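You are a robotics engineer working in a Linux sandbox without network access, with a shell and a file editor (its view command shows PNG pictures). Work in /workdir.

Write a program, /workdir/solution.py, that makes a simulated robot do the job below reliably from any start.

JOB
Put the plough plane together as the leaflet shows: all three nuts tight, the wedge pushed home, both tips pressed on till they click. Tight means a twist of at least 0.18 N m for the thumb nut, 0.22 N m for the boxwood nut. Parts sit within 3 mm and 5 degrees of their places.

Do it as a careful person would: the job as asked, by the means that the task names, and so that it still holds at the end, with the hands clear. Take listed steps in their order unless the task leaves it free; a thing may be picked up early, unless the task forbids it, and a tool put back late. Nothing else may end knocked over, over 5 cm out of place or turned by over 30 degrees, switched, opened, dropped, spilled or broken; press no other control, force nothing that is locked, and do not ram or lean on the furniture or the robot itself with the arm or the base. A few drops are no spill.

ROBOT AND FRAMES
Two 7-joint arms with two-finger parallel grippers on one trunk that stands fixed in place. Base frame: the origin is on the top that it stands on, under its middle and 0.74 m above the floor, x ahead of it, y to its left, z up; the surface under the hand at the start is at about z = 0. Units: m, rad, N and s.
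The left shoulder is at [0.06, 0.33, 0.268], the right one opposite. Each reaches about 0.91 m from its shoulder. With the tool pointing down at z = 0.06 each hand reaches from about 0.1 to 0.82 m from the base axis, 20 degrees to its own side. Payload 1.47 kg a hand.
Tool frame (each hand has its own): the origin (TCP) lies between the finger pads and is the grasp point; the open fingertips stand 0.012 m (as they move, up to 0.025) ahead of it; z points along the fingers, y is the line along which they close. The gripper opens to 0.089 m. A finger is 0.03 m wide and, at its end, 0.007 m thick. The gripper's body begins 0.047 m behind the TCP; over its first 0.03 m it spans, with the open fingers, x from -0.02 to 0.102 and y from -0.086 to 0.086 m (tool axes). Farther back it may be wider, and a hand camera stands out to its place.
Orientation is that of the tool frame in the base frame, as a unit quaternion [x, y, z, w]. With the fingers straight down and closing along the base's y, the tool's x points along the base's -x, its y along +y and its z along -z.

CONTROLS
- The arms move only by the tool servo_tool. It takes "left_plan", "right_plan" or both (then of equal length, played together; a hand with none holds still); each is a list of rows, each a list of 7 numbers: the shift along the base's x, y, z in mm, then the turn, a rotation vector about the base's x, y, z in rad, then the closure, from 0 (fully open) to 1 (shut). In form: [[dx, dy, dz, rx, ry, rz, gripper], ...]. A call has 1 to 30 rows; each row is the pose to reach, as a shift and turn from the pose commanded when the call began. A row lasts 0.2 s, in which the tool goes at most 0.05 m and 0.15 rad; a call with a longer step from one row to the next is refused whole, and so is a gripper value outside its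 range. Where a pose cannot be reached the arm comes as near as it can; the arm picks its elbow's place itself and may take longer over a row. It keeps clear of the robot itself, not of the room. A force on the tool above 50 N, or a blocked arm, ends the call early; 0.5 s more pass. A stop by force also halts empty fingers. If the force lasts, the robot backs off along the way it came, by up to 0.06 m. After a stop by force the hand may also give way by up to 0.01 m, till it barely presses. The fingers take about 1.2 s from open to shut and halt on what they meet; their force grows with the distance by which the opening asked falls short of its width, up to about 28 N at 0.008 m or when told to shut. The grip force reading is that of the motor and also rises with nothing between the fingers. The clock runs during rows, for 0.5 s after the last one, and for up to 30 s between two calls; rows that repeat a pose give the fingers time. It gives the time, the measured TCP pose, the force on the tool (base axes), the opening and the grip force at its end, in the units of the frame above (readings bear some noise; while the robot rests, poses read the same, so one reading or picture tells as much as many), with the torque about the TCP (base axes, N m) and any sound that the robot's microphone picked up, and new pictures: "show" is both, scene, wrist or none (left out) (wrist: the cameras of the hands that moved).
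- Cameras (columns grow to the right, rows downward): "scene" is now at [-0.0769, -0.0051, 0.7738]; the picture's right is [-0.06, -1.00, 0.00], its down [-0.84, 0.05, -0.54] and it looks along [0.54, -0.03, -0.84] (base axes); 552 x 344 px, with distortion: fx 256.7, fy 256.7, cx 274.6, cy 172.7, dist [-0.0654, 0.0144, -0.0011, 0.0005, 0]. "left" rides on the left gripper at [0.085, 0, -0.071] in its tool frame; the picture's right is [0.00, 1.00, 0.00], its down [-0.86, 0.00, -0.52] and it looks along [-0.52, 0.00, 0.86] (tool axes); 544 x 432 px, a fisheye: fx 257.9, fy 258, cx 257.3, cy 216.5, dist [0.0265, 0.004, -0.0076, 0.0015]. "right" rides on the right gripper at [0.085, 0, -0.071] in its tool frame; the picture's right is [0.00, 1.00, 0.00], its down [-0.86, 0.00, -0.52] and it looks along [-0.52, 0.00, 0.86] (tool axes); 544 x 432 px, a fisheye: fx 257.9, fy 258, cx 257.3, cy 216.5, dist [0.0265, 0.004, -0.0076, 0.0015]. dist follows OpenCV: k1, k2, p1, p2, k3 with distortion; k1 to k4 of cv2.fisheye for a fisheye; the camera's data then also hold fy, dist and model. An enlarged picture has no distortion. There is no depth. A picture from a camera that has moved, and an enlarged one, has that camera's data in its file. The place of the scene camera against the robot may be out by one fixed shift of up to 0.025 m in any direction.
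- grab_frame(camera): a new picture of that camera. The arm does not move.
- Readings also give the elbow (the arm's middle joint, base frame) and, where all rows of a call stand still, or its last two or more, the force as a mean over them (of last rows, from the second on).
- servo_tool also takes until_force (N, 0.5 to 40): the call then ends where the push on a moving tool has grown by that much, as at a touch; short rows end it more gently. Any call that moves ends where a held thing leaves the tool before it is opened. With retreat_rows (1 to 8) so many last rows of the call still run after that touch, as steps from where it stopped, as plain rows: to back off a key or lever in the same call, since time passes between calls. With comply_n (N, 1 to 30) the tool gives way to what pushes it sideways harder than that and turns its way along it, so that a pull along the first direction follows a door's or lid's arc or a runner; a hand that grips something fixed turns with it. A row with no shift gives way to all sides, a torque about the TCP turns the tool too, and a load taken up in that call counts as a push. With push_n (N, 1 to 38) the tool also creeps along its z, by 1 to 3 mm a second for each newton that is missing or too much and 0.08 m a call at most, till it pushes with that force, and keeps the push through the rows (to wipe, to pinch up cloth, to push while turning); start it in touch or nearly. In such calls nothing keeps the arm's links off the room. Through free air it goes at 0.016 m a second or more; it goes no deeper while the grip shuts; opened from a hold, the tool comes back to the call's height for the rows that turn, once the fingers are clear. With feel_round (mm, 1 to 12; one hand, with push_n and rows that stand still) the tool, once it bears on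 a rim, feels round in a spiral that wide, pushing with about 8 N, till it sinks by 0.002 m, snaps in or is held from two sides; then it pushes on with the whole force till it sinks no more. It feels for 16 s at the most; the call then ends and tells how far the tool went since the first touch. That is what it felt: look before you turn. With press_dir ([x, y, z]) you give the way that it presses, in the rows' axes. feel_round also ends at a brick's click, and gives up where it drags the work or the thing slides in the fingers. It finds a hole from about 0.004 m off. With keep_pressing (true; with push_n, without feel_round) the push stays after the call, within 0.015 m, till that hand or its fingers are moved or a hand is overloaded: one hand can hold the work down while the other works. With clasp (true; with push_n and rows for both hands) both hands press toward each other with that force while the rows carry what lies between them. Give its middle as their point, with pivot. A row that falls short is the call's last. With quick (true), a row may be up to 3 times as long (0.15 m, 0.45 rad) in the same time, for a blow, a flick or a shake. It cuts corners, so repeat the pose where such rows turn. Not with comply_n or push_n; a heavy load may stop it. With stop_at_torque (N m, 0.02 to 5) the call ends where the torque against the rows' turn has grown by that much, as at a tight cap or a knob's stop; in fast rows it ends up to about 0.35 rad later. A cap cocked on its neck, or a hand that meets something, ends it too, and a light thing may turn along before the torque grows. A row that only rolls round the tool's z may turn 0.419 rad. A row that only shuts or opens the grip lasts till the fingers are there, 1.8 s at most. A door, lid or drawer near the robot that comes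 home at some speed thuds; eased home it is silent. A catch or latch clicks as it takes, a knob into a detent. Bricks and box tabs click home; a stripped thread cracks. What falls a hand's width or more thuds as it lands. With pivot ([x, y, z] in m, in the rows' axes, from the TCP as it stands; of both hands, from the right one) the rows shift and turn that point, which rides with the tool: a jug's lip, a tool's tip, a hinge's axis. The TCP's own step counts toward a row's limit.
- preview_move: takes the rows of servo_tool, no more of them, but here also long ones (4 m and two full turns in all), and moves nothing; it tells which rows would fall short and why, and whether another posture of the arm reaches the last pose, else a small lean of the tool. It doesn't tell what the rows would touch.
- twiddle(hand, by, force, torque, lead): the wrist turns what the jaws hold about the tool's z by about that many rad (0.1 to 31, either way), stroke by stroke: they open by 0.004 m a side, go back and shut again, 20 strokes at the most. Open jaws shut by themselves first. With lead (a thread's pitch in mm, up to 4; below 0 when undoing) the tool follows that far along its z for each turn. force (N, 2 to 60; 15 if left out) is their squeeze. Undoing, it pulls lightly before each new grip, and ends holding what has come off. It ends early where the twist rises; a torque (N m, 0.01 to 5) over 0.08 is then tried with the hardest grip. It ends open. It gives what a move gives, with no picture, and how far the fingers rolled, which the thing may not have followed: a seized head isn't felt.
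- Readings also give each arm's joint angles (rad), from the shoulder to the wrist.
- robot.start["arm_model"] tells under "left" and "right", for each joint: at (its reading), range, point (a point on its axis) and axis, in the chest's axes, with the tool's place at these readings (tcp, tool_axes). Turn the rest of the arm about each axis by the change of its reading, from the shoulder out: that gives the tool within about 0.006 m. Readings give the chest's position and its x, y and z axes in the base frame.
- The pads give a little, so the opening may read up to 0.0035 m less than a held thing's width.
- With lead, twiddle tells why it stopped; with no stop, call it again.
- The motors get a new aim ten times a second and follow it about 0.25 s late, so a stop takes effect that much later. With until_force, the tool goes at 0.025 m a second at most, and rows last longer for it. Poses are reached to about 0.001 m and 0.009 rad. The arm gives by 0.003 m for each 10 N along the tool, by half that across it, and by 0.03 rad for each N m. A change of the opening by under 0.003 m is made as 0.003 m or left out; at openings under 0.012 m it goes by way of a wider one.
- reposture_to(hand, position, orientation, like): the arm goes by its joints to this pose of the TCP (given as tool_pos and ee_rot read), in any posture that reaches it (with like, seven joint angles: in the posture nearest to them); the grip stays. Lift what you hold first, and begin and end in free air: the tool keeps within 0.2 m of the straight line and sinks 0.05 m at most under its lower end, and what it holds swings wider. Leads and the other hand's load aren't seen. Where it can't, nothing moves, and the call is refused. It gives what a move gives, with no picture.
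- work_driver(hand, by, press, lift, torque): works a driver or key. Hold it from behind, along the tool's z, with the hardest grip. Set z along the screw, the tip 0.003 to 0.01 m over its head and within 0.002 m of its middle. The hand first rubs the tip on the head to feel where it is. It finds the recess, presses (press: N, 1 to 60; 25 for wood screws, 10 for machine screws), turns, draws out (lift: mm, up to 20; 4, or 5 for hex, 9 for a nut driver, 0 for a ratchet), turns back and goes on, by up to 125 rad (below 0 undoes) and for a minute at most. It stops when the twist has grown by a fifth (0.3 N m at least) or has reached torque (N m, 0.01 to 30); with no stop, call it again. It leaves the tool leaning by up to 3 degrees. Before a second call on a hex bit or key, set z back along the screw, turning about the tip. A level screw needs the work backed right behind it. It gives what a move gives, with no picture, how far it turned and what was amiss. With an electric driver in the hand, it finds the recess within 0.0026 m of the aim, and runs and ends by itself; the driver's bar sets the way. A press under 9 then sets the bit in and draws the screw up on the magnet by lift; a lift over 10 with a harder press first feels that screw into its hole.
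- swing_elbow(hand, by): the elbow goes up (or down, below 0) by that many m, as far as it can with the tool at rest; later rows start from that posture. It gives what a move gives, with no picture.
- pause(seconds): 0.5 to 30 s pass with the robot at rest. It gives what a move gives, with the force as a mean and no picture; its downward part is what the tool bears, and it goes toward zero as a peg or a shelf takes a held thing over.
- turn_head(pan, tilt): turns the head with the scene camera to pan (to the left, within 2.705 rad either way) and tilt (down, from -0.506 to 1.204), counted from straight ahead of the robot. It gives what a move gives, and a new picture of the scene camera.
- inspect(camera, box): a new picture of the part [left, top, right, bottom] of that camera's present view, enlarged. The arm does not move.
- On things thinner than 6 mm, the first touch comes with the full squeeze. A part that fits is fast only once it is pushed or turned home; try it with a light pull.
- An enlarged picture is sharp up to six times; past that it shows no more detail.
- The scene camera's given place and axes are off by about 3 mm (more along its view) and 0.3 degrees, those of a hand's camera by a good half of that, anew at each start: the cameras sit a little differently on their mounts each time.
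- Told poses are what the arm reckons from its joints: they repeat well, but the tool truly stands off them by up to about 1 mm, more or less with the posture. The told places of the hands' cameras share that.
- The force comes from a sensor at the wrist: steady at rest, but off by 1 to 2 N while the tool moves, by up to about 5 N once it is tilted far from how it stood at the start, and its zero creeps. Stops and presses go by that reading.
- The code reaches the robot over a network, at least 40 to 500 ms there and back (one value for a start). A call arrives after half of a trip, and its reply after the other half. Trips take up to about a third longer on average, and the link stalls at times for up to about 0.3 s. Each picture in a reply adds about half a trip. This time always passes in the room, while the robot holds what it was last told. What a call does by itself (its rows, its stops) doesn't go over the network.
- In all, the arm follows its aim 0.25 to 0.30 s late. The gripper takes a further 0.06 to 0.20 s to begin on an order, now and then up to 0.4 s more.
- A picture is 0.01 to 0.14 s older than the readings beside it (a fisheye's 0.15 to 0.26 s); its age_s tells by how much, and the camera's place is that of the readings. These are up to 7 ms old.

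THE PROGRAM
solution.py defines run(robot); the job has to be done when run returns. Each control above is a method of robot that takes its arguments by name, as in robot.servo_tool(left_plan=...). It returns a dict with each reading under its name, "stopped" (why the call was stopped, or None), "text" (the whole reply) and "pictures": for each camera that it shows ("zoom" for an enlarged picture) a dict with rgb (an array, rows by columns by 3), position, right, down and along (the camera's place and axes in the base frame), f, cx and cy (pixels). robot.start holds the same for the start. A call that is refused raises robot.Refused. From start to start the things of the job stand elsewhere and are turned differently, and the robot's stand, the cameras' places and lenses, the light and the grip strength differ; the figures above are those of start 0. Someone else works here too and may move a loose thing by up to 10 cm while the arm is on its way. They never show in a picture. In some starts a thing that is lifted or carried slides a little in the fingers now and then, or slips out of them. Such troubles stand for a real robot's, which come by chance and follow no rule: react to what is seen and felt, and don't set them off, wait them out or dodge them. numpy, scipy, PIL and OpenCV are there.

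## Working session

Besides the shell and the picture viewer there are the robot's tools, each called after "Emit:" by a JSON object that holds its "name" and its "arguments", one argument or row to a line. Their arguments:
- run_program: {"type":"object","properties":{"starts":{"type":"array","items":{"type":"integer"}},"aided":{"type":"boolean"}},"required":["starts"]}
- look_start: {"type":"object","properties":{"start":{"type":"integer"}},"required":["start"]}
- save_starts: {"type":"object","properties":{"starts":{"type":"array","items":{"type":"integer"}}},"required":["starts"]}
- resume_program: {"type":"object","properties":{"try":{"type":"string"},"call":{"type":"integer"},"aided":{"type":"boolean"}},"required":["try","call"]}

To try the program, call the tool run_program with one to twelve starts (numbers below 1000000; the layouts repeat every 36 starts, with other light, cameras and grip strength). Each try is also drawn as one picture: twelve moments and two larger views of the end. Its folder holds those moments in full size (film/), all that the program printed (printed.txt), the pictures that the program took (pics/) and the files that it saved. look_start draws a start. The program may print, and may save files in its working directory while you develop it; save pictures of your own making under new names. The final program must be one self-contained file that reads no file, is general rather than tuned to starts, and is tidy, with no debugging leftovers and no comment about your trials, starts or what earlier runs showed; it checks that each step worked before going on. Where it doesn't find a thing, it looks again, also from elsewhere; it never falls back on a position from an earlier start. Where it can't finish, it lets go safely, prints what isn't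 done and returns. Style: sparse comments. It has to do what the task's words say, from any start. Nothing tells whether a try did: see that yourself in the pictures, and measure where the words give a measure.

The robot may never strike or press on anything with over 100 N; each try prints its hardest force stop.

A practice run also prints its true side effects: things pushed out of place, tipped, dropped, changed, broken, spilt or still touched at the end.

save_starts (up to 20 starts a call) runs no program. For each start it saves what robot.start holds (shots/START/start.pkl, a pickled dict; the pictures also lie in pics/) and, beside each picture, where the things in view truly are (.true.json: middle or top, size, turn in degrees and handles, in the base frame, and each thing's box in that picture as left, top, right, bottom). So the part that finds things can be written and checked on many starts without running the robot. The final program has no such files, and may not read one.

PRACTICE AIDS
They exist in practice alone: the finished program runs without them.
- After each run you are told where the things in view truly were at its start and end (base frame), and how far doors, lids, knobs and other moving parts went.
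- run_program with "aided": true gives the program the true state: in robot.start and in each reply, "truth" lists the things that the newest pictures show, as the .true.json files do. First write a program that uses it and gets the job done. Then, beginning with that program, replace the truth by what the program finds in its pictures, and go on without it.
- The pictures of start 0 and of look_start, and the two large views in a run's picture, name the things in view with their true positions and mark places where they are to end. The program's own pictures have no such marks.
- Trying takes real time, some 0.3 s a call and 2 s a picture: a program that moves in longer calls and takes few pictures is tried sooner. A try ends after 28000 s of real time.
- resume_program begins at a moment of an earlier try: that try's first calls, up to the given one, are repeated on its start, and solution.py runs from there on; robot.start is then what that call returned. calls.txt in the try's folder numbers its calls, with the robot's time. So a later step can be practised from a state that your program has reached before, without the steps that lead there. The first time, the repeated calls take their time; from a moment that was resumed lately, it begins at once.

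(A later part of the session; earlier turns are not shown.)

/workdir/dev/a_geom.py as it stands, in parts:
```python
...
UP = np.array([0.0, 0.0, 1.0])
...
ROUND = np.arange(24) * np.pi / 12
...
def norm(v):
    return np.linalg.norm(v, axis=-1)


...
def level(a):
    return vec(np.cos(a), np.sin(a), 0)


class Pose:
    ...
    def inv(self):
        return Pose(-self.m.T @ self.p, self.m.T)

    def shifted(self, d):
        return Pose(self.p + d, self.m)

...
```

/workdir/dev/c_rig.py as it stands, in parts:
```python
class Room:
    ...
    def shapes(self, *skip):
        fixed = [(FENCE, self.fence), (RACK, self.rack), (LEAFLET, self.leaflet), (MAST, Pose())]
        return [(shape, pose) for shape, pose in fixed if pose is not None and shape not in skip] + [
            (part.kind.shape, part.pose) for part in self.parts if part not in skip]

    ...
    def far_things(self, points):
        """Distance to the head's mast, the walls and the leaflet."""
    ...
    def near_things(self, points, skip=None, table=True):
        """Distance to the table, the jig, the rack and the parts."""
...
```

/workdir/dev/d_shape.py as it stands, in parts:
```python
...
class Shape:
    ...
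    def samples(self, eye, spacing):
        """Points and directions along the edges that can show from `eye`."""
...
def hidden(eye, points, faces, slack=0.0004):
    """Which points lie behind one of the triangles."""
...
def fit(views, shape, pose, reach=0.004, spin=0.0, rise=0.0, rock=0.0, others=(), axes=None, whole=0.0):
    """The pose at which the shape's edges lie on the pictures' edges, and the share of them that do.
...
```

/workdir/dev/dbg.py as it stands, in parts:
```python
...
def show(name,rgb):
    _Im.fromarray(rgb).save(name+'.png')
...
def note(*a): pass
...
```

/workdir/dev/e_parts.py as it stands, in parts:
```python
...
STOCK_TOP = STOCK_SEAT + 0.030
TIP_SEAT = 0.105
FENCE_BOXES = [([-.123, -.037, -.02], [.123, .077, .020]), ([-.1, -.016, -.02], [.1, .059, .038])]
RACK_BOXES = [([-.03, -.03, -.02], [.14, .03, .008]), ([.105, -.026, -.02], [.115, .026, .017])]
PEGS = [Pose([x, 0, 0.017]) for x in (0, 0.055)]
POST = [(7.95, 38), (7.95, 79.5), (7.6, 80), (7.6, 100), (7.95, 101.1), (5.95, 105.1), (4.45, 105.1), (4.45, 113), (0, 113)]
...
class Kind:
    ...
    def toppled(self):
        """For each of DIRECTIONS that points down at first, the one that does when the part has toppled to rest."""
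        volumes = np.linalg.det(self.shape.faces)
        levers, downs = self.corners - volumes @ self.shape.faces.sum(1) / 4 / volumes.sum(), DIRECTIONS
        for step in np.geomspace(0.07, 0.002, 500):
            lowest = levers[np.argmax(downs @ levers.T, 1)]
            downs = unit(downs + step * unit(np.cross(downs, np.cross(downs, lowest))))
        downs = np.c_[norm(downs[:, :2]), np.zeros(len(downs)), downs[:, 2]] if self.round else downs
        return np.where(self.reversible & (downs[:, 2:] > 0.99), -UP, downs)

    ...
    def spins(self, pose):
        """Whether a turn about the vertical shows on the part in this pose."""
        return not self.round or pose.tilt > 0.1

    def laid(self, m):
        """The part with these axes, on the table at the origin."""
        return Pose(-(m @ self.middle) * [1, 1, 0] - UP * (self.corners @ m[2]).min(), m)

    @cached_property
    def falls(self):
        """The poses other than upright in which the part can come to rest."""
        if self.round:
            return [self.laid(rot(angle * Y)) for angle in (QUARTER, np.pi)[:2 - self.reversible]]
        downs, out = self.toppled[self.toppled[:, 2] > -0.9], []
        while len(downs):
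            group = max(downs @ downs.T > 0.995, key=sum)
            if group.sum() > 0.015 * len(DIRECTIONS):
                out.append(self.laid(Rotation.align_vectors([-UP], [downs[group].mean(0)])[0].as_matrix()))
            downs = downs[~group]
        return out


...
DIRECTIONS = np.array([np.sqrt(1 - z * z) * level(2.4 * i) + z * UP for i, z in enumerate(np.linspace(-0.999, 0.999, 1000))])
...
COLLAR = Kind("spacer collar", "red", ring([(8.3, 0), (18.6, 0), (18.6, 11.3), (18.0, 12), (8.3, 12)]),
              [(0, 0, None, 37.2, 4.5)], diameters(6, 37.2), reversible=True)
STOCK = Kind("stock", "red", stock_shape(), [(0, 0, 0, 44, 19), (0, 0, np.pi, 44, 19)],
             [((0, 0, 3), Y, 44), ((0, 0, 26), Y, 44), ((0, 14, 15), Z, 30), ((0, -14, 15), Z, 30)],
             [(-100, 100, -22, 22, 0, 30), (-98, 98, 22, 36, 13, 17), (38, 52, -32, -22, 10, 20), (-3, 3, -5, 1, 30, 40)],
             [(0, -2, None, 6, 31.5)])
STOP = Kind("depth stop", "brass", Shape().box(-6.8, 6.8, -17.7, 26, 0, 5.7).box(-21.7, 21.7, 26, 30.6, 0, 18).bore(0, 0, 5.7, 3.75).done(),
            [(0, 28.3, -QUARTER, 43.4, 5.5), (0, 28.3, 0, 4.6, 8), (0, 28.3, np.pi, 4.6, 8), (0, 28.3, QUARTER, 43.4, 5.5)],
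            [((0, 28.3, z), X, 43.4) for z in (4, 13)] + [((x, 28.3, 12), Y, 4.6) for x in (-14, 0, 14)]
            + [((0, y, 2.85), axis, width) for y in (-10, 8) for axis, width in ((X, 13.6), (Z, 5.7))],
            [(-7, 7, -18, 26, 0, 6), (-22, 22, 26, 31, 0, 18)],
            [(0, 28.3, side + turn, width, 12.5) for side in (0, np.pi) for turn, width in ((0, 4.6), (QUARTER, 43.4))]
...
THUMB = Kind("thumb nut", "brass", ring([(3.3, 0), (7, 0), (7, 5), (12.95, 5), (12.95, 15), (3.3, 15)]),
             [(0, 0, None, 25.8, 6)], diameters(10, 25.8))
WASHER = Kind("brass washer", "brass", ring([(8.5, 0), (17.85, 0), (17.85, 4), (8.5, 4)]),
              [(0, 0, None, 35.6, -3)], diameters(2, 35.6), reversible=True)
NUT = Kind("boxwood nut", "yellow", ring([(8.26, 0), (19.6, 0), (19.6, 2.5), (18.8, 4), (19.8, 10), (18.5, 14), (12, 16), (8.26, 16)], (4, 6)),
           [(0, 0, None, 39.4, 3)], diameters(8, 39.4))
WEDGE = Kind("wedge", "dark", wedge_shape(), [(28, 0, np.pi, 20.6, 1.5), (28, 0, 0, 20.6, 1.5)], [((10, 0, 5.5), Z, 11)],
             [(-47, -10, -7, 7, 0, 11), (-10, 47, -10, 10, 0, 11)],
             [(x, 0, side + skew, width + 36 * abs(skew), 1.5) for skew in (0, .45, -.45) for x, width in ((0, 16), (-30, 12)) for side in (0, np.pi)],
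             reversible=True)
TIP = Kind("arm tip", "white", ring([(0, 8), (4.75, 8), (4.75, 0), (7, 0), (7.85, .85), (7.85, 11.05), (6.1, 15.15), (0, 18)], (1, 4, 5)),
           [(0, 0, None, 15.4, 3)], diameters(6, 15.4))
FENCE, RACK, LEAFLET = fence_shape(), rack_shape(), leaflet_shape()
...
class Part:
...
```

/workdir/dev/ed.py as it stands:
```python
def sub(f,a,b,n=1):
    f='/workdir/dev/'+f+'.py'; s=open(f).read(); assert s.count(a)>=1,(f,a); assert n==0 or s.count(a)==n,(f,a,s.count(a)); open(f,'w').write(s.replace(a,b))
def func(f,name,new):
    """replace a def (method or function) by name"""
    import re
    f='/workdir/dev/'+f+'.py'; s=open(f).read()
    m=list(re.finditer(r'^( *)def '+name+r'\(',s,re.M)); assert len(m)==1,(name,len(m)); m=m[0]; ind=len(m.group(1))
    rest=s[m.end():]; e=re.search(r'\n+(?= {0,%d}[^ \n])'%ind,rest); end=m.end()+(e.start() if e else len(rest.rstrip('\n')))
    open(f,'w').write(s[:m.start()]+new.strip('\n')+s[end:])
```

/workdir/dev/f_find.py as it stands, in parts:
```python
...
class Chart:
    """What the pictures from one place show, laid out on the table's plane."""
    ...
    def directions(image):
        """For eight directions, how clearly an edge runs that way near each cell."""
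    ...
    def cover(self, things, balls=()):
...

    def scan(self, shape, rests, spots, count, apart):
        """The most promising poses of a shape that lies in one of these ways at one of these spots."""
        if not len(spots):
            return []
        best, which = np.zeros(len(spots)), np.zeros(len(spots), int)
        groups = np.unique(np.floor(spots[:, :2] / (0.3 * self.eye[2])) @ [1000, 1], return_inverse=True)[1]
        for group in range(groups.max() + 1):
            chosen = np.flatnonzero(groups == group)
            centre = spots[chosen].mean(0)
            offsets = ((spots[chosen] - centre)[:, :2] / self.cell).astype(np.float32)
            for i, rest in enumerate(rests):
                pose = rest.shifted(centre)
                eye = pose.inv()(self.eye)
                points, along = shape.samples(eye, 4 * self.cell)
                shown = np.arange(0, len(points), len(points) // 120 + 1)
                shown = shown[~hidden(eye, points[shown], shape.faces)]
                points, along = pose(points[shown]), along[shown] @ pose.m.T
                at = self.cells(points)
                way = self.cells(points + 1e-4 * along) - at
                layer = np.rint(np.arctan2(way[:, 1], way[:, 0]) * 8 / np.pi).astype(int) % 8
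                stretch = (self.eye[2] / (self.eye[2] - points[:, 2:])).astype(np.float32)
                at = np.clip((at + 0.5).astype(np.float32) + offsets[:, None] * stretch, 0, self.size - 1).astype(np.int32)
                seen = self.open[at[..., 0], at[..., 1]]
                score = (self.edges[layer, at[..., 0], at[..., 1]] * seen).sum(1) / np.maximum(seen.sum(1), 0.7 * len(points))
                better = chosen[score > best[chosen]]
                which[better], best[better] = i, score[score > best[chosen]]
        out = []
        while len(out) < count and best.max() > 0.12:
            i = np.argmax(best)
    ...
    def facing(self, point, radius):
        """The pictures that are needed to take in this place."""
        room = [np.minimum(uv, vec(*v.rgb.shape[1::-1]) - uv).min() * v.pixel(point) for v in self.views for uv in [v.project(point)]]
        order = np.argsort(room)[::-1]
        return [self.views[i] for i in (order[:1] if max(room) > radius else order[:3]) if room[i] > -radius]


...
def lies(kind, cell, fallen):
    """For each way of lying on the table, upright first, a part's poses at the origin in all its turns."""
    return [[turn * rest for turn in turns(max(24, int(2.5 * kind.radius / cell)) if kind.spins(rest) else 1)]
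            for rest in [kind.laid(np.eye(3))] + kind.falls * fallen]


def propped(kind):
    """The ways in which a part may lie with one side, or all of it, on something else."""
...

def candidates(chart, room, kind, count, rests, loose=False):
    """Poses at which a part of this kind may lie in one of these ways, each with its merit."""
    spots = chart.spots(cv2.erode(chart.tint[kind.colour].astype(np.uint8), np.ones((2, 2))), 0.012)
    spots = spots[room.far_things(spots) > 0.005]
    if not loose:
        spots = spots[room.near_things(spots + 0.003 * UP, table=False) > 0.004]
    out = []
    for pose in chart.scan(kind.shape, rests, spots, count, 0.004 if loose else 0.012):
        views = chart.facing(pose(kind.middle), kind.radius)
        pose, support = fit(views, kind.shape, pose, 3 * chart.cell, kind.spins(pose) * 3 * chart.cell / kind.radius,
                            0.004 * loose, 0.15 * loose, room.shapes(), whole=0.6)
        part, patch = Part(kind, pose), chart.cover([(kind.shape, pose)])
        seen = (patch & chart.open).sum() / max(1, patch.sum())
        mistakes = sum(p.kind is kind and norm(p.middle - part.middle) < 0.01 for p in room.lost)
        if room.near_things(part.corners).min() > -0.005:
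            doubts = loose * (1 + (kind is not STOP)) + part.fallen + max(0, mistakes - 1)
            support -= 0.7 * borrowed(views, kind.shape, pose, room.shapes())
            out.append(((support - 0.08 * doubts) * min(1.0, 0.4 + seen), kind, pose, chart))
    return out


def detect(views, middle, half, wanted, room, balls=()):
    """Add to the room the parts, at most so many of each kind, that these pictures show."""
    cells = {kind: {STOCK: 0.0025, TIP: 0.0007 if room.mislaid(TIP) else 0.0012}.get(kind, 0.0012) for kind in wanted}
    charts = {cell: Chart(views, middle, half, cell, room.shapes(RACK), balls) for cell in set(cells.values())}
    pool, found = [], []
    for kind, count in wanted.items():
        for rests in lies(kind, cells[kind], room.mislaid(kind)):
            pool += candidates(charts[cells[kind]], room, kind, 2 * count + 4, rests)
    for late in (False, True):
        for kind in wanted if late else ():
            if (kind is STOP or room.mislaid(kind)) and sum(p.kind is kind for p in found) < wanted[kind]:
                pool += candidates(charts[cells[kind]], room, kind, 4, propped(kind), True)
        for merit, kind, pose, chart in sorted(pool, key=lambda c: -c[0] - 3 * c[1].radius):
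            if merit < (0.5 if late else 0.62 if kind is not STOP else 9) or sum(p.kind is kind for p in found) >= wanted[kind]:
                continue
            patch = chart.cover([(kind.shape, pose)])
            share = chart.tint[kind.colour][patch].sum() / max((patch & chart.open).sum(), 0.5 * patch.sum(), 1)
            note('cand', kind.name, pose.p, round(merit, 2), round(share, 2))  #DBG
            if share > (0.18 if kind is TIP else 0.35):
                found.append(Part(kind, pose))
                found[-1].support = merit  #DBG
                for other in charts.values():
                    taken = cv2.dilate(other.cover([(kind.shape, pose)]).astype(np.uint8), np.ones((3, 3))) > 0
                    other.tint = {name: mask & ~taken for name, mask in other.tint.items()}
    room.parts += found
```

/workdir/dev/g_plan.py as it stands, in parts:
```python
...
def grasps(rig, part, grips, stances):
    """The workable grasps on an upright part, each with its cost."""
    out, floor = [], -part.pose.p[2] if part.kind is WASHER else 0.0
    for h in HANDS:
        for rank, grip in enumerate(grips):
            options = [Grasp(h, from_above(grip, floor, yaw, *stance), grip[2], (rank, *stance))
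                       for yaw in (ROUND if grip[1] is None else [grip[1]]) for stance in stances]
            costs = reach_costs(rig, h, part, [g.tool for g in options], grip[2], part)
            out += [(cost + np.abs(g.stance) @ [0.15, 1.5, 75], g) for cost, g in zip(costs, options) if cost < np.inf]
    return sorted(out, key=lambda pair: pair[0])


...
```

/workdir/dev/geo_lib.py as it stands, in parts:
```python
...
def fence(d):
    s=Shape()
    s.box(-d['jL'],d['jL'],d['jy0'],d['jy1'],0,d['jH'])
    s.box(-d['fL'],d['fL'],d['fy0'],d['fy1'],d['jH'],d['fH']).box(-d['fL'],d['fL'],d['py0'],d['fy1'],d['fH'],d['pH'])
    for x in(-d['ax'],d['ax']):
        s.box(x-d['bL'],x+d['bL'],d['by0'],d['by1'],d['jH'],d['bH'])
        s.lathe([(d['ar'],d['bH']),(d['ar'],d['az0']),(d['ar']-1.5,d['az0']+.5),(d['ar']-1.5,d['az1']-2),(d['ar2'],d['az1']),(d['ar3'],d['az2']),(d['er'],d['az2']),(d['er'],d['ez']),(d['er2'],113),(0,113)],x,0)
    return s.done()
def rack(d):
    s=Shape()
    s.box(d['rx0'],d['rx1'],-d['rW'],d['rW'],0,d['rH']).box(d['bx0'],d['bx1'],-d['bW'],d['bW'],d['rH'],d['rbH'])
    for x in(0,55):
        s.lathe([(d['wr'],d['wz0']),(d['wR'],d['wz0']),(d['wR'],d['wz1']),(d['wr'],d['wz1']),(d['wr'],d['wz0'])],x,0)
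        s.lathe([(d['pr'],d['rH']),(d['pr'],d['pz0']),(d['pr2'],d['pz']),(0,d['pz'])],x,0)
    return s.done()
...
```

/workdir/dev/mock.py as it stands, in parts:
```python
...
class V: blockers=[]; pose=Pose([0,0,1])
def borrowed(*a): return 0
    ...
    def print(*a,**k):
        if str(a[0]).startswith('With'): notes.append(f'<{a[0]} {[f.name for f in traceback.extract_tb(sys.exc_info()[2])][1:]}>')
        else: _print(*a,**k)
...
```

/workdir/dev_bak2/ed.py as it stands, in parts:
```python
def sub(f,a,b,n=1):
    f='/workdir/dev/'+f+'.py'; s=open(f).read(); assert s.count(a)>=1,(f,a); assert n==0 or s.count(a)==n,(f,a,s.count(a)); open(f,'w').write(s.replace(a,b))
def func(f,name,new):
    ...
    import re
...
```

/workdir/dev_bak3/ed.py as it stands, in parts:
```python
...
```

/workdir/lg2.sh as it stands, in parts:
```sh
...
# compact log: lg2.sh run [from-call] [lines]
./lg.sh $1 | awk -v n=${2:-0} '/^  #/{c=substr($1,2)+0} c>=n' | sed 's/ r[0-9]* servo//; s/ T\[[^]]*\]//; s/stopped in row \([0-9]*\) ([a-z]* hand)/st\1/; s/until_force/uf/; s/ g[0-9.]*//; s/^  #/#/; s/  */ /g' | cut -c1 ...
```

```bash
cd /workdir && cat > /tmp/e11.py <<'EOF'
exec(open('/workdir/dev/ed.py').read())
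sub('e_parts','np.geomspace(0.07, 0.002, 500)','np.geomspace(0.03, 0.002, 600)')
func('e_parts','falls','''
    def falls(self):
        """The poses other than upright in which the part can come to rest."""
        downs, out = self.toppled[self.toppled[:, 2] > -0.9], []
        while len(downs):
            group = max(downs @ downs.T > 0.995, key=sum)
            if group.sum() > 0.015 * len(DIRECTIONS):
                out.append(self.laid(Rotation.align_vectors([-UP], [downs[group].mean(0)])[0].as_matrix()))
            downs = downs[~group]
        return out
''')
EOF
python3 /tmp/e11.py; cat > /tmp/t18.py <<'EOF'
PIECES=('a_geom','b_arm','d_shape','e_parts')
exec(open('/workdir/dev/lib.py').read())
for k in (THUMB,NUT,TIP,COLLAR,WASHER,STOP,STOCK,WEDGE):
    t=time.time(); print(k.name,[(round(np.degrees(np.arccos(np.clip(f.m[2,2],-1,1)))),f.m[2].round(2).tolist(),int((k.toppled@-f.m[2]>.995).sum())) for f in k.falls],round(time.time()-t,1))
EOF
python3 /tmp/t18.py; python3 /tmp/t1.py
```

```text
thumb nut [(90, [-1.0, 0.0, -0.0], 358), (180, [-0.0, 0.0, -1.0], 296), (40, [-0.64, 0.0, 0.77], 244)] 0.4
boxwood nut [(180, [-0.0, 0.0, -1.0], 406), (89, [-1.0, 0.0, 0.02], 241), (108, [-0.95, 0.0, -0.31], 32)] 0.4
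arm tip [(90, [-1.0, 0.0, 0.0], 542), (113, [-0.92, 0.0, -0.39], 213), (155, [-0.42, 0.0, -0.91], 131)] 0.4
spacer collar [(90, [-1.0, 0.0, -0.0], 290)] 0.3
brass washer [(90, [-1.0, 0.0, 0.0], 112)] 0.3
depth stop [(164, [-0.0, 0.27, -0.96], 311), (90, [0.0, -1.0, 0.0], 145), (90, [-0.95, 0.32, 0.0], 94), (90, [0.95, 0.32, 0.0], 93)] 0.3
stock [(155, [0.0, -0.42, -0.91], 248), (150, [0.0, 0.5, -0.87], 131), (90, [0.07, 1.0, -0.0], 110), (32, [-0.0, -0.54, 0.84], 26)] 0.6
wedge [(90, [0.07, 1.0, -0.0], 166), (90, [0.07, -1.0, 0.01], 161)] 0.3
[ 0.5  -0.04  0.  ] 3.141592653589793 [ 0.46 -0.28  0.  ]
arm tip 90 0.1s c1.5 w15 in17 out52 part21->1 d6 | c1.5 w15 in17 out52 part21->1 d6 | c1.8 w15 in17 out52 part21->1 d6 | c1.6 w15 in17 out52 part21->1 d6 | c1.5 w15 in17 out52 part21->1 d6
arm tip 113 0.1s c2.1 w15 in29 out63 part21->1 d13 | c2.1 w15 in29 out63 part21->1 d13 | c2.2 w15 in29 out63 part21->1 d13 | c2.2 w15 in29 out63 part21->1 d13 | c2.1 w15 in29 out63 part21->1 d13
arm tip 155 0.3s c4.2 w15 in0 out63 part92->90 d0 | c4.4 w15 in0 out63 part92->90 d0 | c4.5 w15 in29 out34 part92->90 d4 | c4.4 w15 in29 out34 part92->90 d4 | c4.3 w15 in0 out63 part92->90 d0
boxwood nut 180 1.5s c5.2 w39 in29 out63 part88->91 d0 | c5.2 w39 in29 out63 part88->91 d0 | c5.2 w39 in29 out63 part88->92 d0 | c5.2 w39 in29 out63 part88->93 d0 | c5.2 w39 in29 out63 part88->93 d0
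boxwood nut 89 0.2s c1.1 w39 in0 out63 part26->0 d1 | c1.3 w39 in17 out52 part20->0 d1 | c1.4 w39 in29 out52 part9->0 d4 | c1.4 w39 in17 out52 part20->0 d1 | c1.1 w39 in0 out63 part26->0 d1
boxwood nut 108 0.2s c1.3 w39 in17 out63 part28->0 d0 | c1.3 w39 in17 out63 part28->0 d0 | c1.5 w39 in29 out52 part28->0 d0 | c1.5 w39 in29 out52 part28->0 d0 | c1.3 w39 in17 out63 part28->0 d0
brass washer 90 0.2s c0.9 w36 in0 out34 part56->0 d0 | c1.0 w36 in17 out34 part38->0 d0 | c0.9 w36 in0 out34 part124->0 d0 | c1.0 w36 in17 out34 part142->0 d0 | c0.9 w36 in17 out34 part38->0 d0
depth stop 164 0.4s c2.1 w43 in29 out72 part64->1 d0 | c2.0 w43 in29 out72 part64->1 d0 | c2.0 w43 in29 out72 part64->1 d0 | c2.1 w43 in29 out72 part64->1 d0 | c2.1 w43 in29 out72 part64->1 d0
depth stop 90 0.7s c1.4 w6 in0 out54s part36->0 d0 | c1.6 w14 in17 out29 part44->0 d0 | c1.4 w6 in0 out54s part36->0 d0 | c1.3 w14 in0 out63 part27->0 d0 | c1.3 w14 in0 out63 part27->0 d0
depth stop 90 0.6s c1.7 w5 in25 out63 part10->0 d0 | c1.7 w6 in0 out43s part47->0 d13 | c1.7 w6 in0 out43s part47->0 d13 | c1.7 w6 in0 out43s part47->0 d13 | c1.7 w6 in0 out43s part47->0 d13
depth stop 90 0.6s c1.7 w6 in0 out43s part47->0 d13 | c1.6 w6 in0 out43s part47->0 d13 | c1.7 w5 in25 out63 part10->0 d0 | c1.6 w6 in0 out43s part47->0 d13 | c1.8 w6 in0 out43s part47->0 d13
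stock 155 0.2s c7.1 w44 in25 out29s part151->151 d0 | c7.2 w44 in25 out29s part151->151 d0 | c7.1 w44 in25 out29s part151->151 d0 | c7.0 w44 in25 out29s part151->151 d0 | c7.0 w44 in25 out29s part151->151 d0
stock 150 0.3s c4.1 w30 in62 out54s part36->0 d0 | c2.9 w30 in60 out54s part36->0 d-0 | c2.8 w30 in60 out54s part36->0 d-0 | c2.9 w30 in60 out54s part36->0 d-0 | c2.8 w30 in60 out54s part36->0 d-0
stock 90 0.3s c1.9 w30 in0 out54s part36->0 d0 | c2.1 w30 in0 out54s part36->0 d0 | c2.0 w30 in0 out54s part36->0 d0 | c2.1 w30 in0 out54s part36->0 d0 | c2.0 w30 in0 out54s part36->0 d0
stock 32 0.3s c1.8 w44 in32 out0 part0->0 d0 | c1.9 w44 in32 out0 part0->0 d0 | c1.8 w44 in32 out0 part0->0 d0 | c2.0 w44 in32 out0 part0->0 d0 | c1.9 w44 in32 out0 part0->0 d0
spacer collar 90 0.2s c1.0 w37 in0 out52 part38->0 d0 | c1.2 w37 in0 out52 part38->0 d0 | c1.0 w37 in0 out52 part142->0 d0 | c1.1 w37 in0 out52 part142->0 d0 | c1.1 w37 in0 out52 part38->0 d0
thumb nut 90 0.1s c1.0 w26 in0 out63 part27->4 d0 | c1.2 w26 in17 out52 part21->1 d4 | c1.3 w26 in29 out52 part10->0 d5 | c1.3 w26 in17 out52 part21->1 d4 | c1.1 w26 in0 out63 part27->4 d0
thumb nut 180 2.1s c5.2 w26 in52 out29 part100->91 d1 | c5.2 w26 in52 out29 part100->92 d1 | c5.2 w26 in52 out29 part100->92 d1 | c5.2 w26 in52 out29 part100->91 d1 | c5.2 w26 in52 out29 part100->91 d1
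thumb nut 40 0.2s c0.7 w26 in0 out17 part23->1 d0 | c0.8 w26 in17 out17 part6->0 d0 | c0.7 w26 in0 out17 part23->1 d0 | c0.8 w26 in0 out17 part23->1 d0 | c0.7 w26 in17 out17 part6->0 d0
wedge 90 0.2s c1.4 w11 in0 out54s part36->3 d16 | c1.6 w11 in0 out54s part36->3 d16 | c1.5 w11 in0 out54s part36->3 d16 | c1.6 w11 in0 out54s part36->3 d16 | c1.5 w11 in0 out54s part36->3 d16
wedge 90 0.2s c1.4 w11 in0 out54s part36->3 d16 | c1.7 w11 in0 out54s part36->3 d16 | c1.5 w11 in0 out54s part36->3 d16 | c1.6 w11 in0 out54s part36->3 d16 | c1.5 w11 in0 out54s part36->3 d16
```

```bash
cd /workdir && for f in runs/0[2-4]*/log.txt; do grep -H -B2 "held thing left" $f | grep -v "^--" | sed 's/ T\[[^]]*\]//; s/ F\[[^]]*\]//; s/ r[0-9]* servo//; s/; the commanded.*//; s/runs.//; s/.log.txt//' | cut -c1-170; done | head -90
```

```text
027_start73-look brass washer [-0.52  0.17 -0.00] -0.0 0.85 tilt 0.0 [brass truth-seen [1.72 0.43 0.00] tilt 0]
027_start73-  #151 t330.8 right_plan=6 until_force=6 p[0.7491,-0.0348,0.0418] w0.0441 g0.1
027_start73:  #152 t332.5 right_plan=1 p[0.7505,-0.0355,0.0487] w0.0 g17.7 stopped in row 1 (right hand): the held thing left the tool
027_start73-look brass washer [ 0.53  0.16 -0.00] 0.0 0.76 tilt 0.0 [brass truth-seen [2.19 0.28 0.00] tilt 0]
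027_start73-  #158 t341.7 right_plan=7 until_force=6 p[0.749,-0.0339,0.043] w0.0441 g0.0
027_start73:  #159 t343.4 right_plan=1 p[0.7501,-0.0366,0.0501] w0.0 g16.1 stopped in row 1 (right hand): the held thing left the tool
027_start73-look brass washer [-0.26  0.28 -0.00] -0.0 0.79 tilt 0.0 [brass truth-seen [ 2.45 -0.00  0.00] tilt 0]
027_start73-  #165 t354.5 right_plan=6 until_force=6 p[0.7493,-0.0357,0.0443] w0.0441 g0.1
027_start73:  #166 t356.1 right_plan=1 p[0.7493,-0.035,0.0504] w0.0 g16.0 stopped in row 1 (right hand): the held thing left the tool
027_start73-look brass washer [ 0.24 -0.71 -0.00] -0.0 0.88 tilt 0.0 [brass truth-seen [ 1.32 -0.38  0.00] tilt 0]
027_start73-  #179 t379.9 right_plan=6 until_force=6 p[0.7499,-0.036,0.0423] w0.0441 g0.0
027_start73:  #180 t381.6 right_plan=1 p[0.7508,-0.0337,0.0486] w0.0 g15.7 stopped in row 1 (right hand): the held thing left the tool
027_start73-look brass washer [-0.20 -0.27 -0.00] -0.0 0.84 tilt 0.0 [brass truth-seen [ 1.52 -0.11  0.00] tilt 0]
027_start73-  #186 t391.6 right_plan=6 until_force=6 p[0.7501,-0.0369,0.0422] w0.0441 g0.1
027_start73:  #187 t393.7 right_plan=1 p[0.7498,-0.0342,0.0483] w0.0 g17.9 stopped in row 1 (right hand): the held thing left the tool
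028_start108-  #35 t98.3 right_plan=1 p[0.4791,-0.1501,0.0286] w0.0378 g27.7
028_start108-    TRUTH new spacer collar [508.00 -88.00   6.00] yaw -16.0 tilt 0
028_start108:  #36 t100.8 right_plan=9 p[0.532,-0.0265,0.1504] w0.0 g18.3 heard: thud stopped in row 7 (right hand): the held thing left the tool
031_start110-    TRUTH new plough stock [491.00  44.00  17.00] yaw -15.0 tilt 156
031_start110-    TRUTH new arm tip [439.00  14.00   9.00] yaw 45.0 tilt 0
031_start110:  #66 t153.3 left_plan=26 p[0.519,0.1417,0.2028] w0.0037 g1.9 stopped in row 5 (left hand): the held thing left the tool
040_start147-  #79 t197.6 left_plan=6 until_force=6 p[0.2716,-0.2031,0.0303] w0.0339 g0.1
040_start147-  #80 t199.0 left_plan=1 p[0.2717,-0.2031,0.0305] w0.026 g20.0
040_start147:  #81 t202.0 left_plan=23 p[0.3306,-0.1461,0.122] w0.0 g13.4 stopped in row 10 (left hand): the held thing left the tool
040_start158-  #216 t588.2 left_plan=6 until_force=6 p[0.4568,-0.1483,0.0264] w0.0237 g0.0
040_start158-  #217 t589.7 left_plan=1 p[0.4568,-0.1481,0.0261] w0.0178 g27.8
040_start158:  #218 t599.2 left_plan=8 p[0.3149,-0.1752,0.0894] w0.0 g22.1 stopped in row 6 (left hand): the held thing left the tool
040_start166-  #92 t197.1 left_plan=6 until_force=6 p[0.3369,0.1592,0.0302] w0.034 g0.1
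040_start166-  #93 t198.4 left_plan=1 p[0.3369,0.1592,0.0301] w0.0256 g19.9
040_start166:  #94 t201.7 left_plan=23 p[0.4198,0.0616,0.118] w0.0 g16.5 stopped in row 13 (left hand): the held thing left the tool
040_start166-  #103 t216.4 left_plan=6 until_force=6 p[0.4055,0.0846,0.0306] w0.034 g0.0
040_start166-  #104 t217.7 left_plan=1 p[0.4053,0.0846,0.0306] w0.026 g20.2
040_start166:  #105 t219.8 left_plan=23 p[0.42,0.0661,0.0999] w0.0 g16.4 stopped in row 6 (left hand): the held thing left the tool
```

```bash
cd /workdir && cp -r dev dev_bak4 && cat > /tmp/e12.py <<'EOF'
exec(open('/workdir/dev/ed.py').read())
sub('e_parts','FENCE_BOXES = [([-.123, -.037, -.02], [.123, .077, .020]), ([-.1, -.016, -.02], [.1, .059, .038])]',
 '''FENCE_BOXES = [([-.123, -.037, -.02], [.123, .077, .018]), ([-.1, .014, 0], [.1, .059, .030]),
               ([-.076, -.016, 0], [-.044, .016, .038]), ([.044, -.016, 0], [.076, .016, .038])]''')
sub('e_parts','RACK_BOXES = [([-.03, -.03, -.02], [.14, .03, .008]),','RACK_BOXES = [([-.03, -.03, -.02], [.14, .03, .007]),')
sub('e_parts','PEGS = [','LEDGES = (0.008, 0.0193, 0.029, STOCK_TOP)\nPEGS = [')
sub('f_find','''                pose = rest.shifted(centre)
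                eye = pose.inv()(self.eye)
                points, along = shape.samples(eye, 4 * self.cell)
                shown = np.arange(0, len(points), len(points) // 120 + 1)
                shown = shown[~hidden(eye, points[shown], shape.faces)]
                points, along = pose(points[shown]), along[shown] @ pose.m.T
                at = self.cells(points)
                way = self.cells(points + 1e-4 * along) - at
                layer = np.rint(np.arctan2(way[:, 1], way[:, 0]) * 8 / np.pi).astype(int) % 8
''','''                points, at, layer = self.traced(shape, rest.shifted(centre), 4 * self.cell, 120)
''')
sub('f_find','''    def scan(self,''','''    def traced(self, shape, pose, spacing, most):
        """Points on the edges of a shape that show from here, with their cells and directions."""
        eye = pose.inv()(self.eye)
        points, along = shape.samples(eye, spacing)
        shown = np.arange(0, len(points), len(points) // most + 1)
        shown = shown[~hidden(eye, points[shown], shape.faces)]
        points, along = pose(points[shown]), along[shown] @ pose.m.T
        at = self.cells(points)
        way = self.cells(points + 1e-4 * along) - at
        return points, at, np.rint(np.arctan2(way[:, 1], way[:, 0]) * 8 / np.pi).astype(int) % 8

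    def without(self, things):
        """Rub out the edges of things that are known."""
        mask = np.zeros(self.edges.shape, np.uint8)
        for shape, pose in things:
            _, at, layer = self.traced(shape, pose, self.cell, 4000)
            at = np.clip(np.rint(at), 0, self.size - 1).astype(int)
            mask[layer, at[:, 0], at[:, 1]] = 1
        self.edges *= ndimage.maximum_filter(mask, (3, 5, 5), mode="wrap") == 0
        return self

    def scan(self,''')
func('f_find','candidates','''
def candidates(chart, room, kind, count, rests, ledge=0.0):
    """Poses at which a part of this kind may lie in one of these ways, each with its merit.

    `ledge` is the height of what it lies on, or None if that may be anything.
    """
    spots = chart.spots(cv2.erode(chart.tint[kind.colour].astype(np.uint8), np.ones((2, 2))), 0.012)
    spots, loose = spots[room.far_things(spots) > 0.005], ledge != 0
    if ledge is not None:
        spots[:, 2] = ledge
        free = room.near_things(spots + 0.003 * UP, table=False)
        spots = spots[(free > 0) & (free < 0.006) if ledge else free > 0.004]
    out = []
    for pose in chart.scan(kind.shape, rests, spots, count, 0.004 if ledge is None else 0.012):
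        views = chart.facing(pose(kind.middle), kind.radius)
        pose, support = fit(views, kind.shape, pose, 3 * chart.cell, kind.spins(pose) * 3 * chart.cell / kind.radius,
                            0.004 * loose, 0.15 * loose, room.shapes(), whole=0.6)
        part, patch = Part(kind, pose), chart.cover([(kind.shape, pose)])
        seen = (patch & chart.open).sum() / max(1, patch.sum())
        mistakes = sum(p.kind is kind and norm(p.middle - part.middle) < 0.01 for p in room.lost)
        if room.near_things(part.corners).min() > -0.005:
            doubts = loose + (ledge is None and kind is not STOP) + part.fallen + max(0, mistakes - 1)
            support -= 0.7 * borrowed(views, kind.shape, pose, room.shapes())
            out.append(((support - 0.08 * doubts) * min(1.0, 0.4 + seen), kind, pose, chart))
    return out
''')
sub('f_find','''                offsets = ((spots''','''                offsets = ((spots''',0) if False else None
func('f_find','detect','''
def detect(views, middle, half, wanted, room, balls=()):
    """Add to the room the parts, at most so many of each kind, that these pictures show.

    Parts on the table come first, then those that are propped up, then strays on the jig or the rack.
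    """
    cells = {kind: {STOCK: 0.0025, TIP: 0.0007 if room.mislaid(TIP) else 0.0012}.get(kind, 0.0012) for kind in wanted}
    charts = {cell: Chart(views, middle, half, cell, room.shapes(RACK), balls) for cell in set(cells.values())}
    pool, wanted, known = [], dict(wanted), room.shapes()
    for stage in ("table", "propped", "ledges"):
        for kind in filter(wanted.get, wanted):
            cell, mislaid = cells[kind], room.mislaid(kind)
            if stage == "table":
                for rests in lies(kind, cell, mislaid):
                    pool += candidates(charts[cell], room, kind, 2 * wanted[kind] + 4, rests)
            elif stage == "propped" and (mislaid or kind is STOP):
                pool += candidates(charts[cell], room, kind, 4, propped(kind), None)
            elif stage == "ledges" and mislaid:
                chart = Chart(views, room.fence.p, 0.4, cell, balls=balls).without(known)
                for ledge, rests in product(LEDGES, lies(kind, cell, True)):
                    pool += candidates(chart, room, kind, 2, rests, ledge)
        found = []
        for merit, kind, pose, chart in sorted(pool, key=lambda c: -c[0] - 3 * c[1].radius):
            if not wanted[kind] or merit < (0.5 if stage != "table" else 0.62 if kind is not STOP else 9):
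                continue
            patch = chart.cover([(kind.shape, pose)])
            share = chart.tint[kind.colour][patch].sum() / max((patch & chart.open).sum(), 0.5 * patch.sum(), 1)
            note('cand', stage, kind.name, pose.p, round(merit, 2), round(share, 2))  #DBG
            if share > (0.18 if kind is TIP else 0.35):
                found.append(Part(kind, pose))
                found[-1].support = merit  #DBG
                wanted[kind] -= 1
                for other in {chart, *charts.values()}:
                    taken = cv2.dilate(other.cover([(kind.shape, pose)]).astype(np.uint8), np.ones((3, 3))) > 0
                    other.tint = {name: mask & ~taken for name, mask in other.tint.items()}
        room.parts += found
''')
sub('g_plan','''    out, floor = [], -part.pose.p[2] if part.kind is WASHER else 0.0
''','''    rim = part.pose.p + np.array([0.021 * level(a) for a in ROUND])
    out, floor = [], -rig.room.near_things(rim, part).min() if part.kind is WASHER else 0.0
''')
EOF
python3 /tmp/e12.py; sed -n '/def scan/,/def facing/p' dev/f_find.py
```

```text
    def scan(self, shape, rests, spots, count, apart):
        """The most promising poses of a shape that lies in one of these ways at one of these spots."""
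        if not len(spots):
            return []
        best, which = np.zeros(len(spots)), np.zeros(len(spots), int)
        groups = np.unique(np.floor(spots[:, :2] / (0.3 * self.eye[2])) @ [1000, 1], return_inverse=True)[1]
        for group in range(groups.max() + 1):
            chosen = np.flatnonzero(groups == group)
            centre = spots[chosen].mean(0)
            offsets = ((spots[chosen] - centre)[:, :2] / self.cell).astype(np.float32)
            for i, rest in enumerate(rests):
                points, at, layer = self.traced(shape, rest.shifted(centre), 4 * self.cell, 120)
                stretch = (self.eye[2] / (self.eye[2] - points[:, 2:])).astype(np.float32)
                at = np.clip((at + 0.5).astype(np.float32) + offsets[:, None] * stretch, 0, self.size - 1).astype(np.int32)
                seen = self.open[at[..., 0], at[..., 1]]
                score = (self.edges[layer, at[..., 0], at[..., 1]] * seen).sum(1) / np.maximum(seen.sum(1), 0.7 * len(points))
                better = chosen[score > best[chosen]]
                which[better], best[better] = i, score[score > best[chosen]]
        out = []
        while len(out) < count and best.max() > 0.12:
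            i = np.argmax(best)
            out.append(rests[which[i]].shifted(spots[i]))
            self.scores = getattr(self, 'scores', []) + [best[i]]  #DBG
            best[norm(spots - spots[i]) < apart] = 0
        return out

    def facing(self, point, radius):
```

```bash
cd /workdir && ls && wc -l dev/*.py && cat /tmp/e12.py
```

```text
build.py
dev
dev_bak1
dev_bak2
dev_bak3
dev_bak4
lg.sh
lg2.sh
mont.py
pics
runs
shots
solution.py
start0
tab.py
   120 dev/a_geom.py
   128 dev/b_arm.py
    38 dev/base0.py
   348 dev/c_rig.py
   263 dev/d_shape.py
    11 dev/data.py
    80 dev/dbg.py
   211 dev/e_parts.py
     9 dev/ed.py
   219 dev/f_find.py
   110 dev/g_plan.py
   111 dev/geo_fit.py
    17 dev/geo_fit3.py
   120 dev/geo_lib.py
   815 dev/h_job.py
    49 dev/kin0.py
    22 dev/lib.py
    96 dev/mock.py
    25 dev/mock_patch.py
     5 dev/mock_patch_clean.py
     3 dev/old_consts.py
    25 dev/old_photo_run.py
    23 dev/reg.py
    11 dev/truth.py
  2859 total
exec(open('/workdir/dev/ed.py').read())
sub('e_parts','FENCE_BOXES = [([-.123, -.037, -.02], [.123, .077, .020]), ([-.1, -.016, -.02], [.1, .059, .038])]',
 '''FENCE_BOXES = [([-.123, -.037, -.02], [.123, .077, .018]), ([-.1, .014, 0], [.1, .059, .030]),
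               ([-.076, -.016, 0], [-.044, .016, .038]), ([.044, -.016, 0], [.076, .016, .038])]''')
sub('e_parts','RACK_BOXES = [([-.03, -.03, -.02], [.14, .03, .008]),','RACK_BOXES = [([-.03, -.03, -.02], [.14, .03, .007]),')
sub('e_parts','PEGS = [','LEDGES = (0.008, 0.0193, 0.029, STOCK_TOP)\nPEGS = [')
sub('f_find','''                pose = rest.shifted(centre)
                eye = pose.inv()(self.eye)
                points, along = shape.samples(eye, 4 * self.cell)
                shown = np.arange(0, len(points), len(points) // 120 + 1)
                shown = shown[~hidden(eye, points[shown], shape.faces)]
                points, along = pose(points[shown]), along[shown] @ pose.m.T
                at = self.cells(points)
                way = self.cells(points + 1e-4 * along) - at
                layer = np.rint(np.arctan2(way[:, 1], way[:, 0]) * 8 / np.pi).astype(int) % 8
''','''                points, at, layer = self.traced(shape, rest.shifted(centre), 4 * self.cell, 120)
''')
sub('f_find','''    def scan(self,''','''    def traced(self, shape, pose, spacing, most):
        """Points on the edges of a shape that show from here, with their cells and directions."""
        eye = pose.inv()(self.eye)
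        points, along = shape.samples(eye, spacing)
        shown = np.arange(0, len(points), len(points) // most + 1)
        shown = shown[~hidden(eye, points[shown], shape.faces)]
        points, along = pose(points[shown]), along[shown] @ pose.m.T
        at = self.cells(points)
        way = self.cells(points + 1e-4 * along) - at
        return points, at, np.rint(np.arctan2(way[:, 1], way[:, 0]) * 8 / np.pi).astype(int) % 8

    def without(self, things):
        """Rub out the edges of things that are known."""
        mask = np.zeros(self.edges.shape, np.uint8)
        for shape, pose in things:
            _, at, layer = self.traced(shape, pose, self.cell, 4000)
            at = np.clip(np.rint(at), 0, self.size - 1).astype(int)
            mask[layer, at[:, 0], at[:, 1]] = 1
        self.edges *= ndimage.maximum_filter(mask, (3, 5, 5), mode="wrap") == 0
        return self

    def scan(self,''')
func('f_find','candidates','''
def candidates(chart, room, kind, count, rests, ledge=0.0):
    """Poses at which a part of this kind may lie in one of these ways, each with its merit.

    `ledge` is the height of what it lies on, or None if that may be anything.
    """
    spots = chart.spots(cv2.erode(chart.tint[kind.colour].astype(np.uint8), np.ones((2, 2))), 0.012)
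    spots, loose = spots[room.far_things(spots) > 0.005], ledge != 0
    if ledge is not None:
        spots[:, 2] = ledge
        free = room.near_things(spots + 0.003 * UP, table=False)
        spots = spots[(free > 0) & (free < 0.006) if ledge else free > 0.004]
    out = []
    for pose in chart.scan(kind.shape, rests, spots, count, 0.004 if ledge is None else 0.012):
        views = chart.facing(pose(kind.middle), kind.radius)
        pose, support = fit(views, kind.shape, pose, 3 * chart.cell, kind.spins(pose) * 3 * chart.cell / kind.radius,
                            0.004 * loose, 0.15 * loose, room.shapes(), whole=0.6)
        part, patch = Part(kind, pose), chart.cover([(kind.shape, pose)])
        seen = (patch & chart.open).sum() / max(1, patch.sum())
        mistakes = sum(p.kind is kind and norm(p.middle - part.middle) < 0.01 for p in room.lost)
        if room.near_things(part.corners).min() > -0.005:
            doubts = loose + (ledge is None and kind is not STOP) + part.fallen + max(0, mistakes - 1)
            support -= 0.7 * borrowed(views, kind.shape, pose, room.shapes())
            out.append(((support - 0.08 * doubts) * min(1.0, 0.4 + seen), kind, pose, chart))
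    return out
''')
sub('f_find','''                offsets = ((spots''','''                offsets = ((spots''',0) if False else None
func('f_find','detect','''
def detect(views, middle, half, wanted, room, balls=()):
    """Add to the room the parts, at most so many of each kind, that these pictures show.

    Parts on the table come first, then those that are propped up, then strays on the jig or the rack.
    """
    cells = {kind: {STOCK: 0.0025, TIP: 0.0007 if room.mislaid(TIP) else 0.0012}.get(kind, 0.0012) for kind in wanted}
    charts = {cell: Chart(views, middle, half, cell, room.shapes(RACK), balls) for cell in set(cells.values())}
    pool, wanted, known = [], dict(wanted), room.shapes()
    for stage in ("table", "propped", "ledges"):
        for kind in filter(wanted.get, wanted):
            cell, mislaid = cells[kind], room.mislaid(kind)
            if stage == "table":
                for rests in lies(kind, cell, mislaid):
                    pool += candidates(charts[cell], room, kind, 2 * wanted[kind] + 4, rests)
            elif stage == "propped" and (mislaid or kind is STOP):
                pool += candidates(charts[cell], room, kind, 4, propped(kind), None)
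            elif stage == "ledges" and mislaid:
                chart = Chart(views, room.fence.p, 0.4, cell, balls=balls).without(known)
                for ledge, rests in product(LEDGES, lies(kind, cell, True)):
                    pool += candidates(chart, room, kind, 2, rests, ledge)
        found = []
        for merit, kind, pose, chart in sorted(pool, key=lambda c: -c[0] - 3 * c[1].radius):
            if not wanted[kind] or merit < (0.5 if stage != "table" else 0.62 if kind is not STOP else 9):
                continue
            patch = chart.cover([(kind.shape, pose)])
            share = chart.tint[kind.colour][patch].sum() / max((patch & chart.open).sum(), 0.5 * patch.sum(), 1)
            note('cand', stage, kind.name, pose.p, round(merit, 2), round(share, 2))  #DBG
            if share > (0.18 if kind is TIP else 0.35):
                found.append(Part(kind, pose))
                found[-1].support = merit  #DBG
                wanted[kind] -= 1
                for other in {chart, *charts.values()}:
                    taken = cv2.dilate(other.cover([(kind.shape, pose)]).astype(np.uint8), np.ones((3, 3))) > 0
                    other.tint = {name: mask & ~taken for name, mask in other.tint.items()}
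        room.parts += found
''')
sub('g_plan','''    out, floor = [], -part.pose.p[2] if part.kind is WASHER else 0.0
''','''    rim = part.pose.p + np.array([0.021 * level(a) for a in ROUND])
    out, floor = [], -rig.room.near_things(rim, part).min() if part.kind is WASHER else 0.0
''')
```

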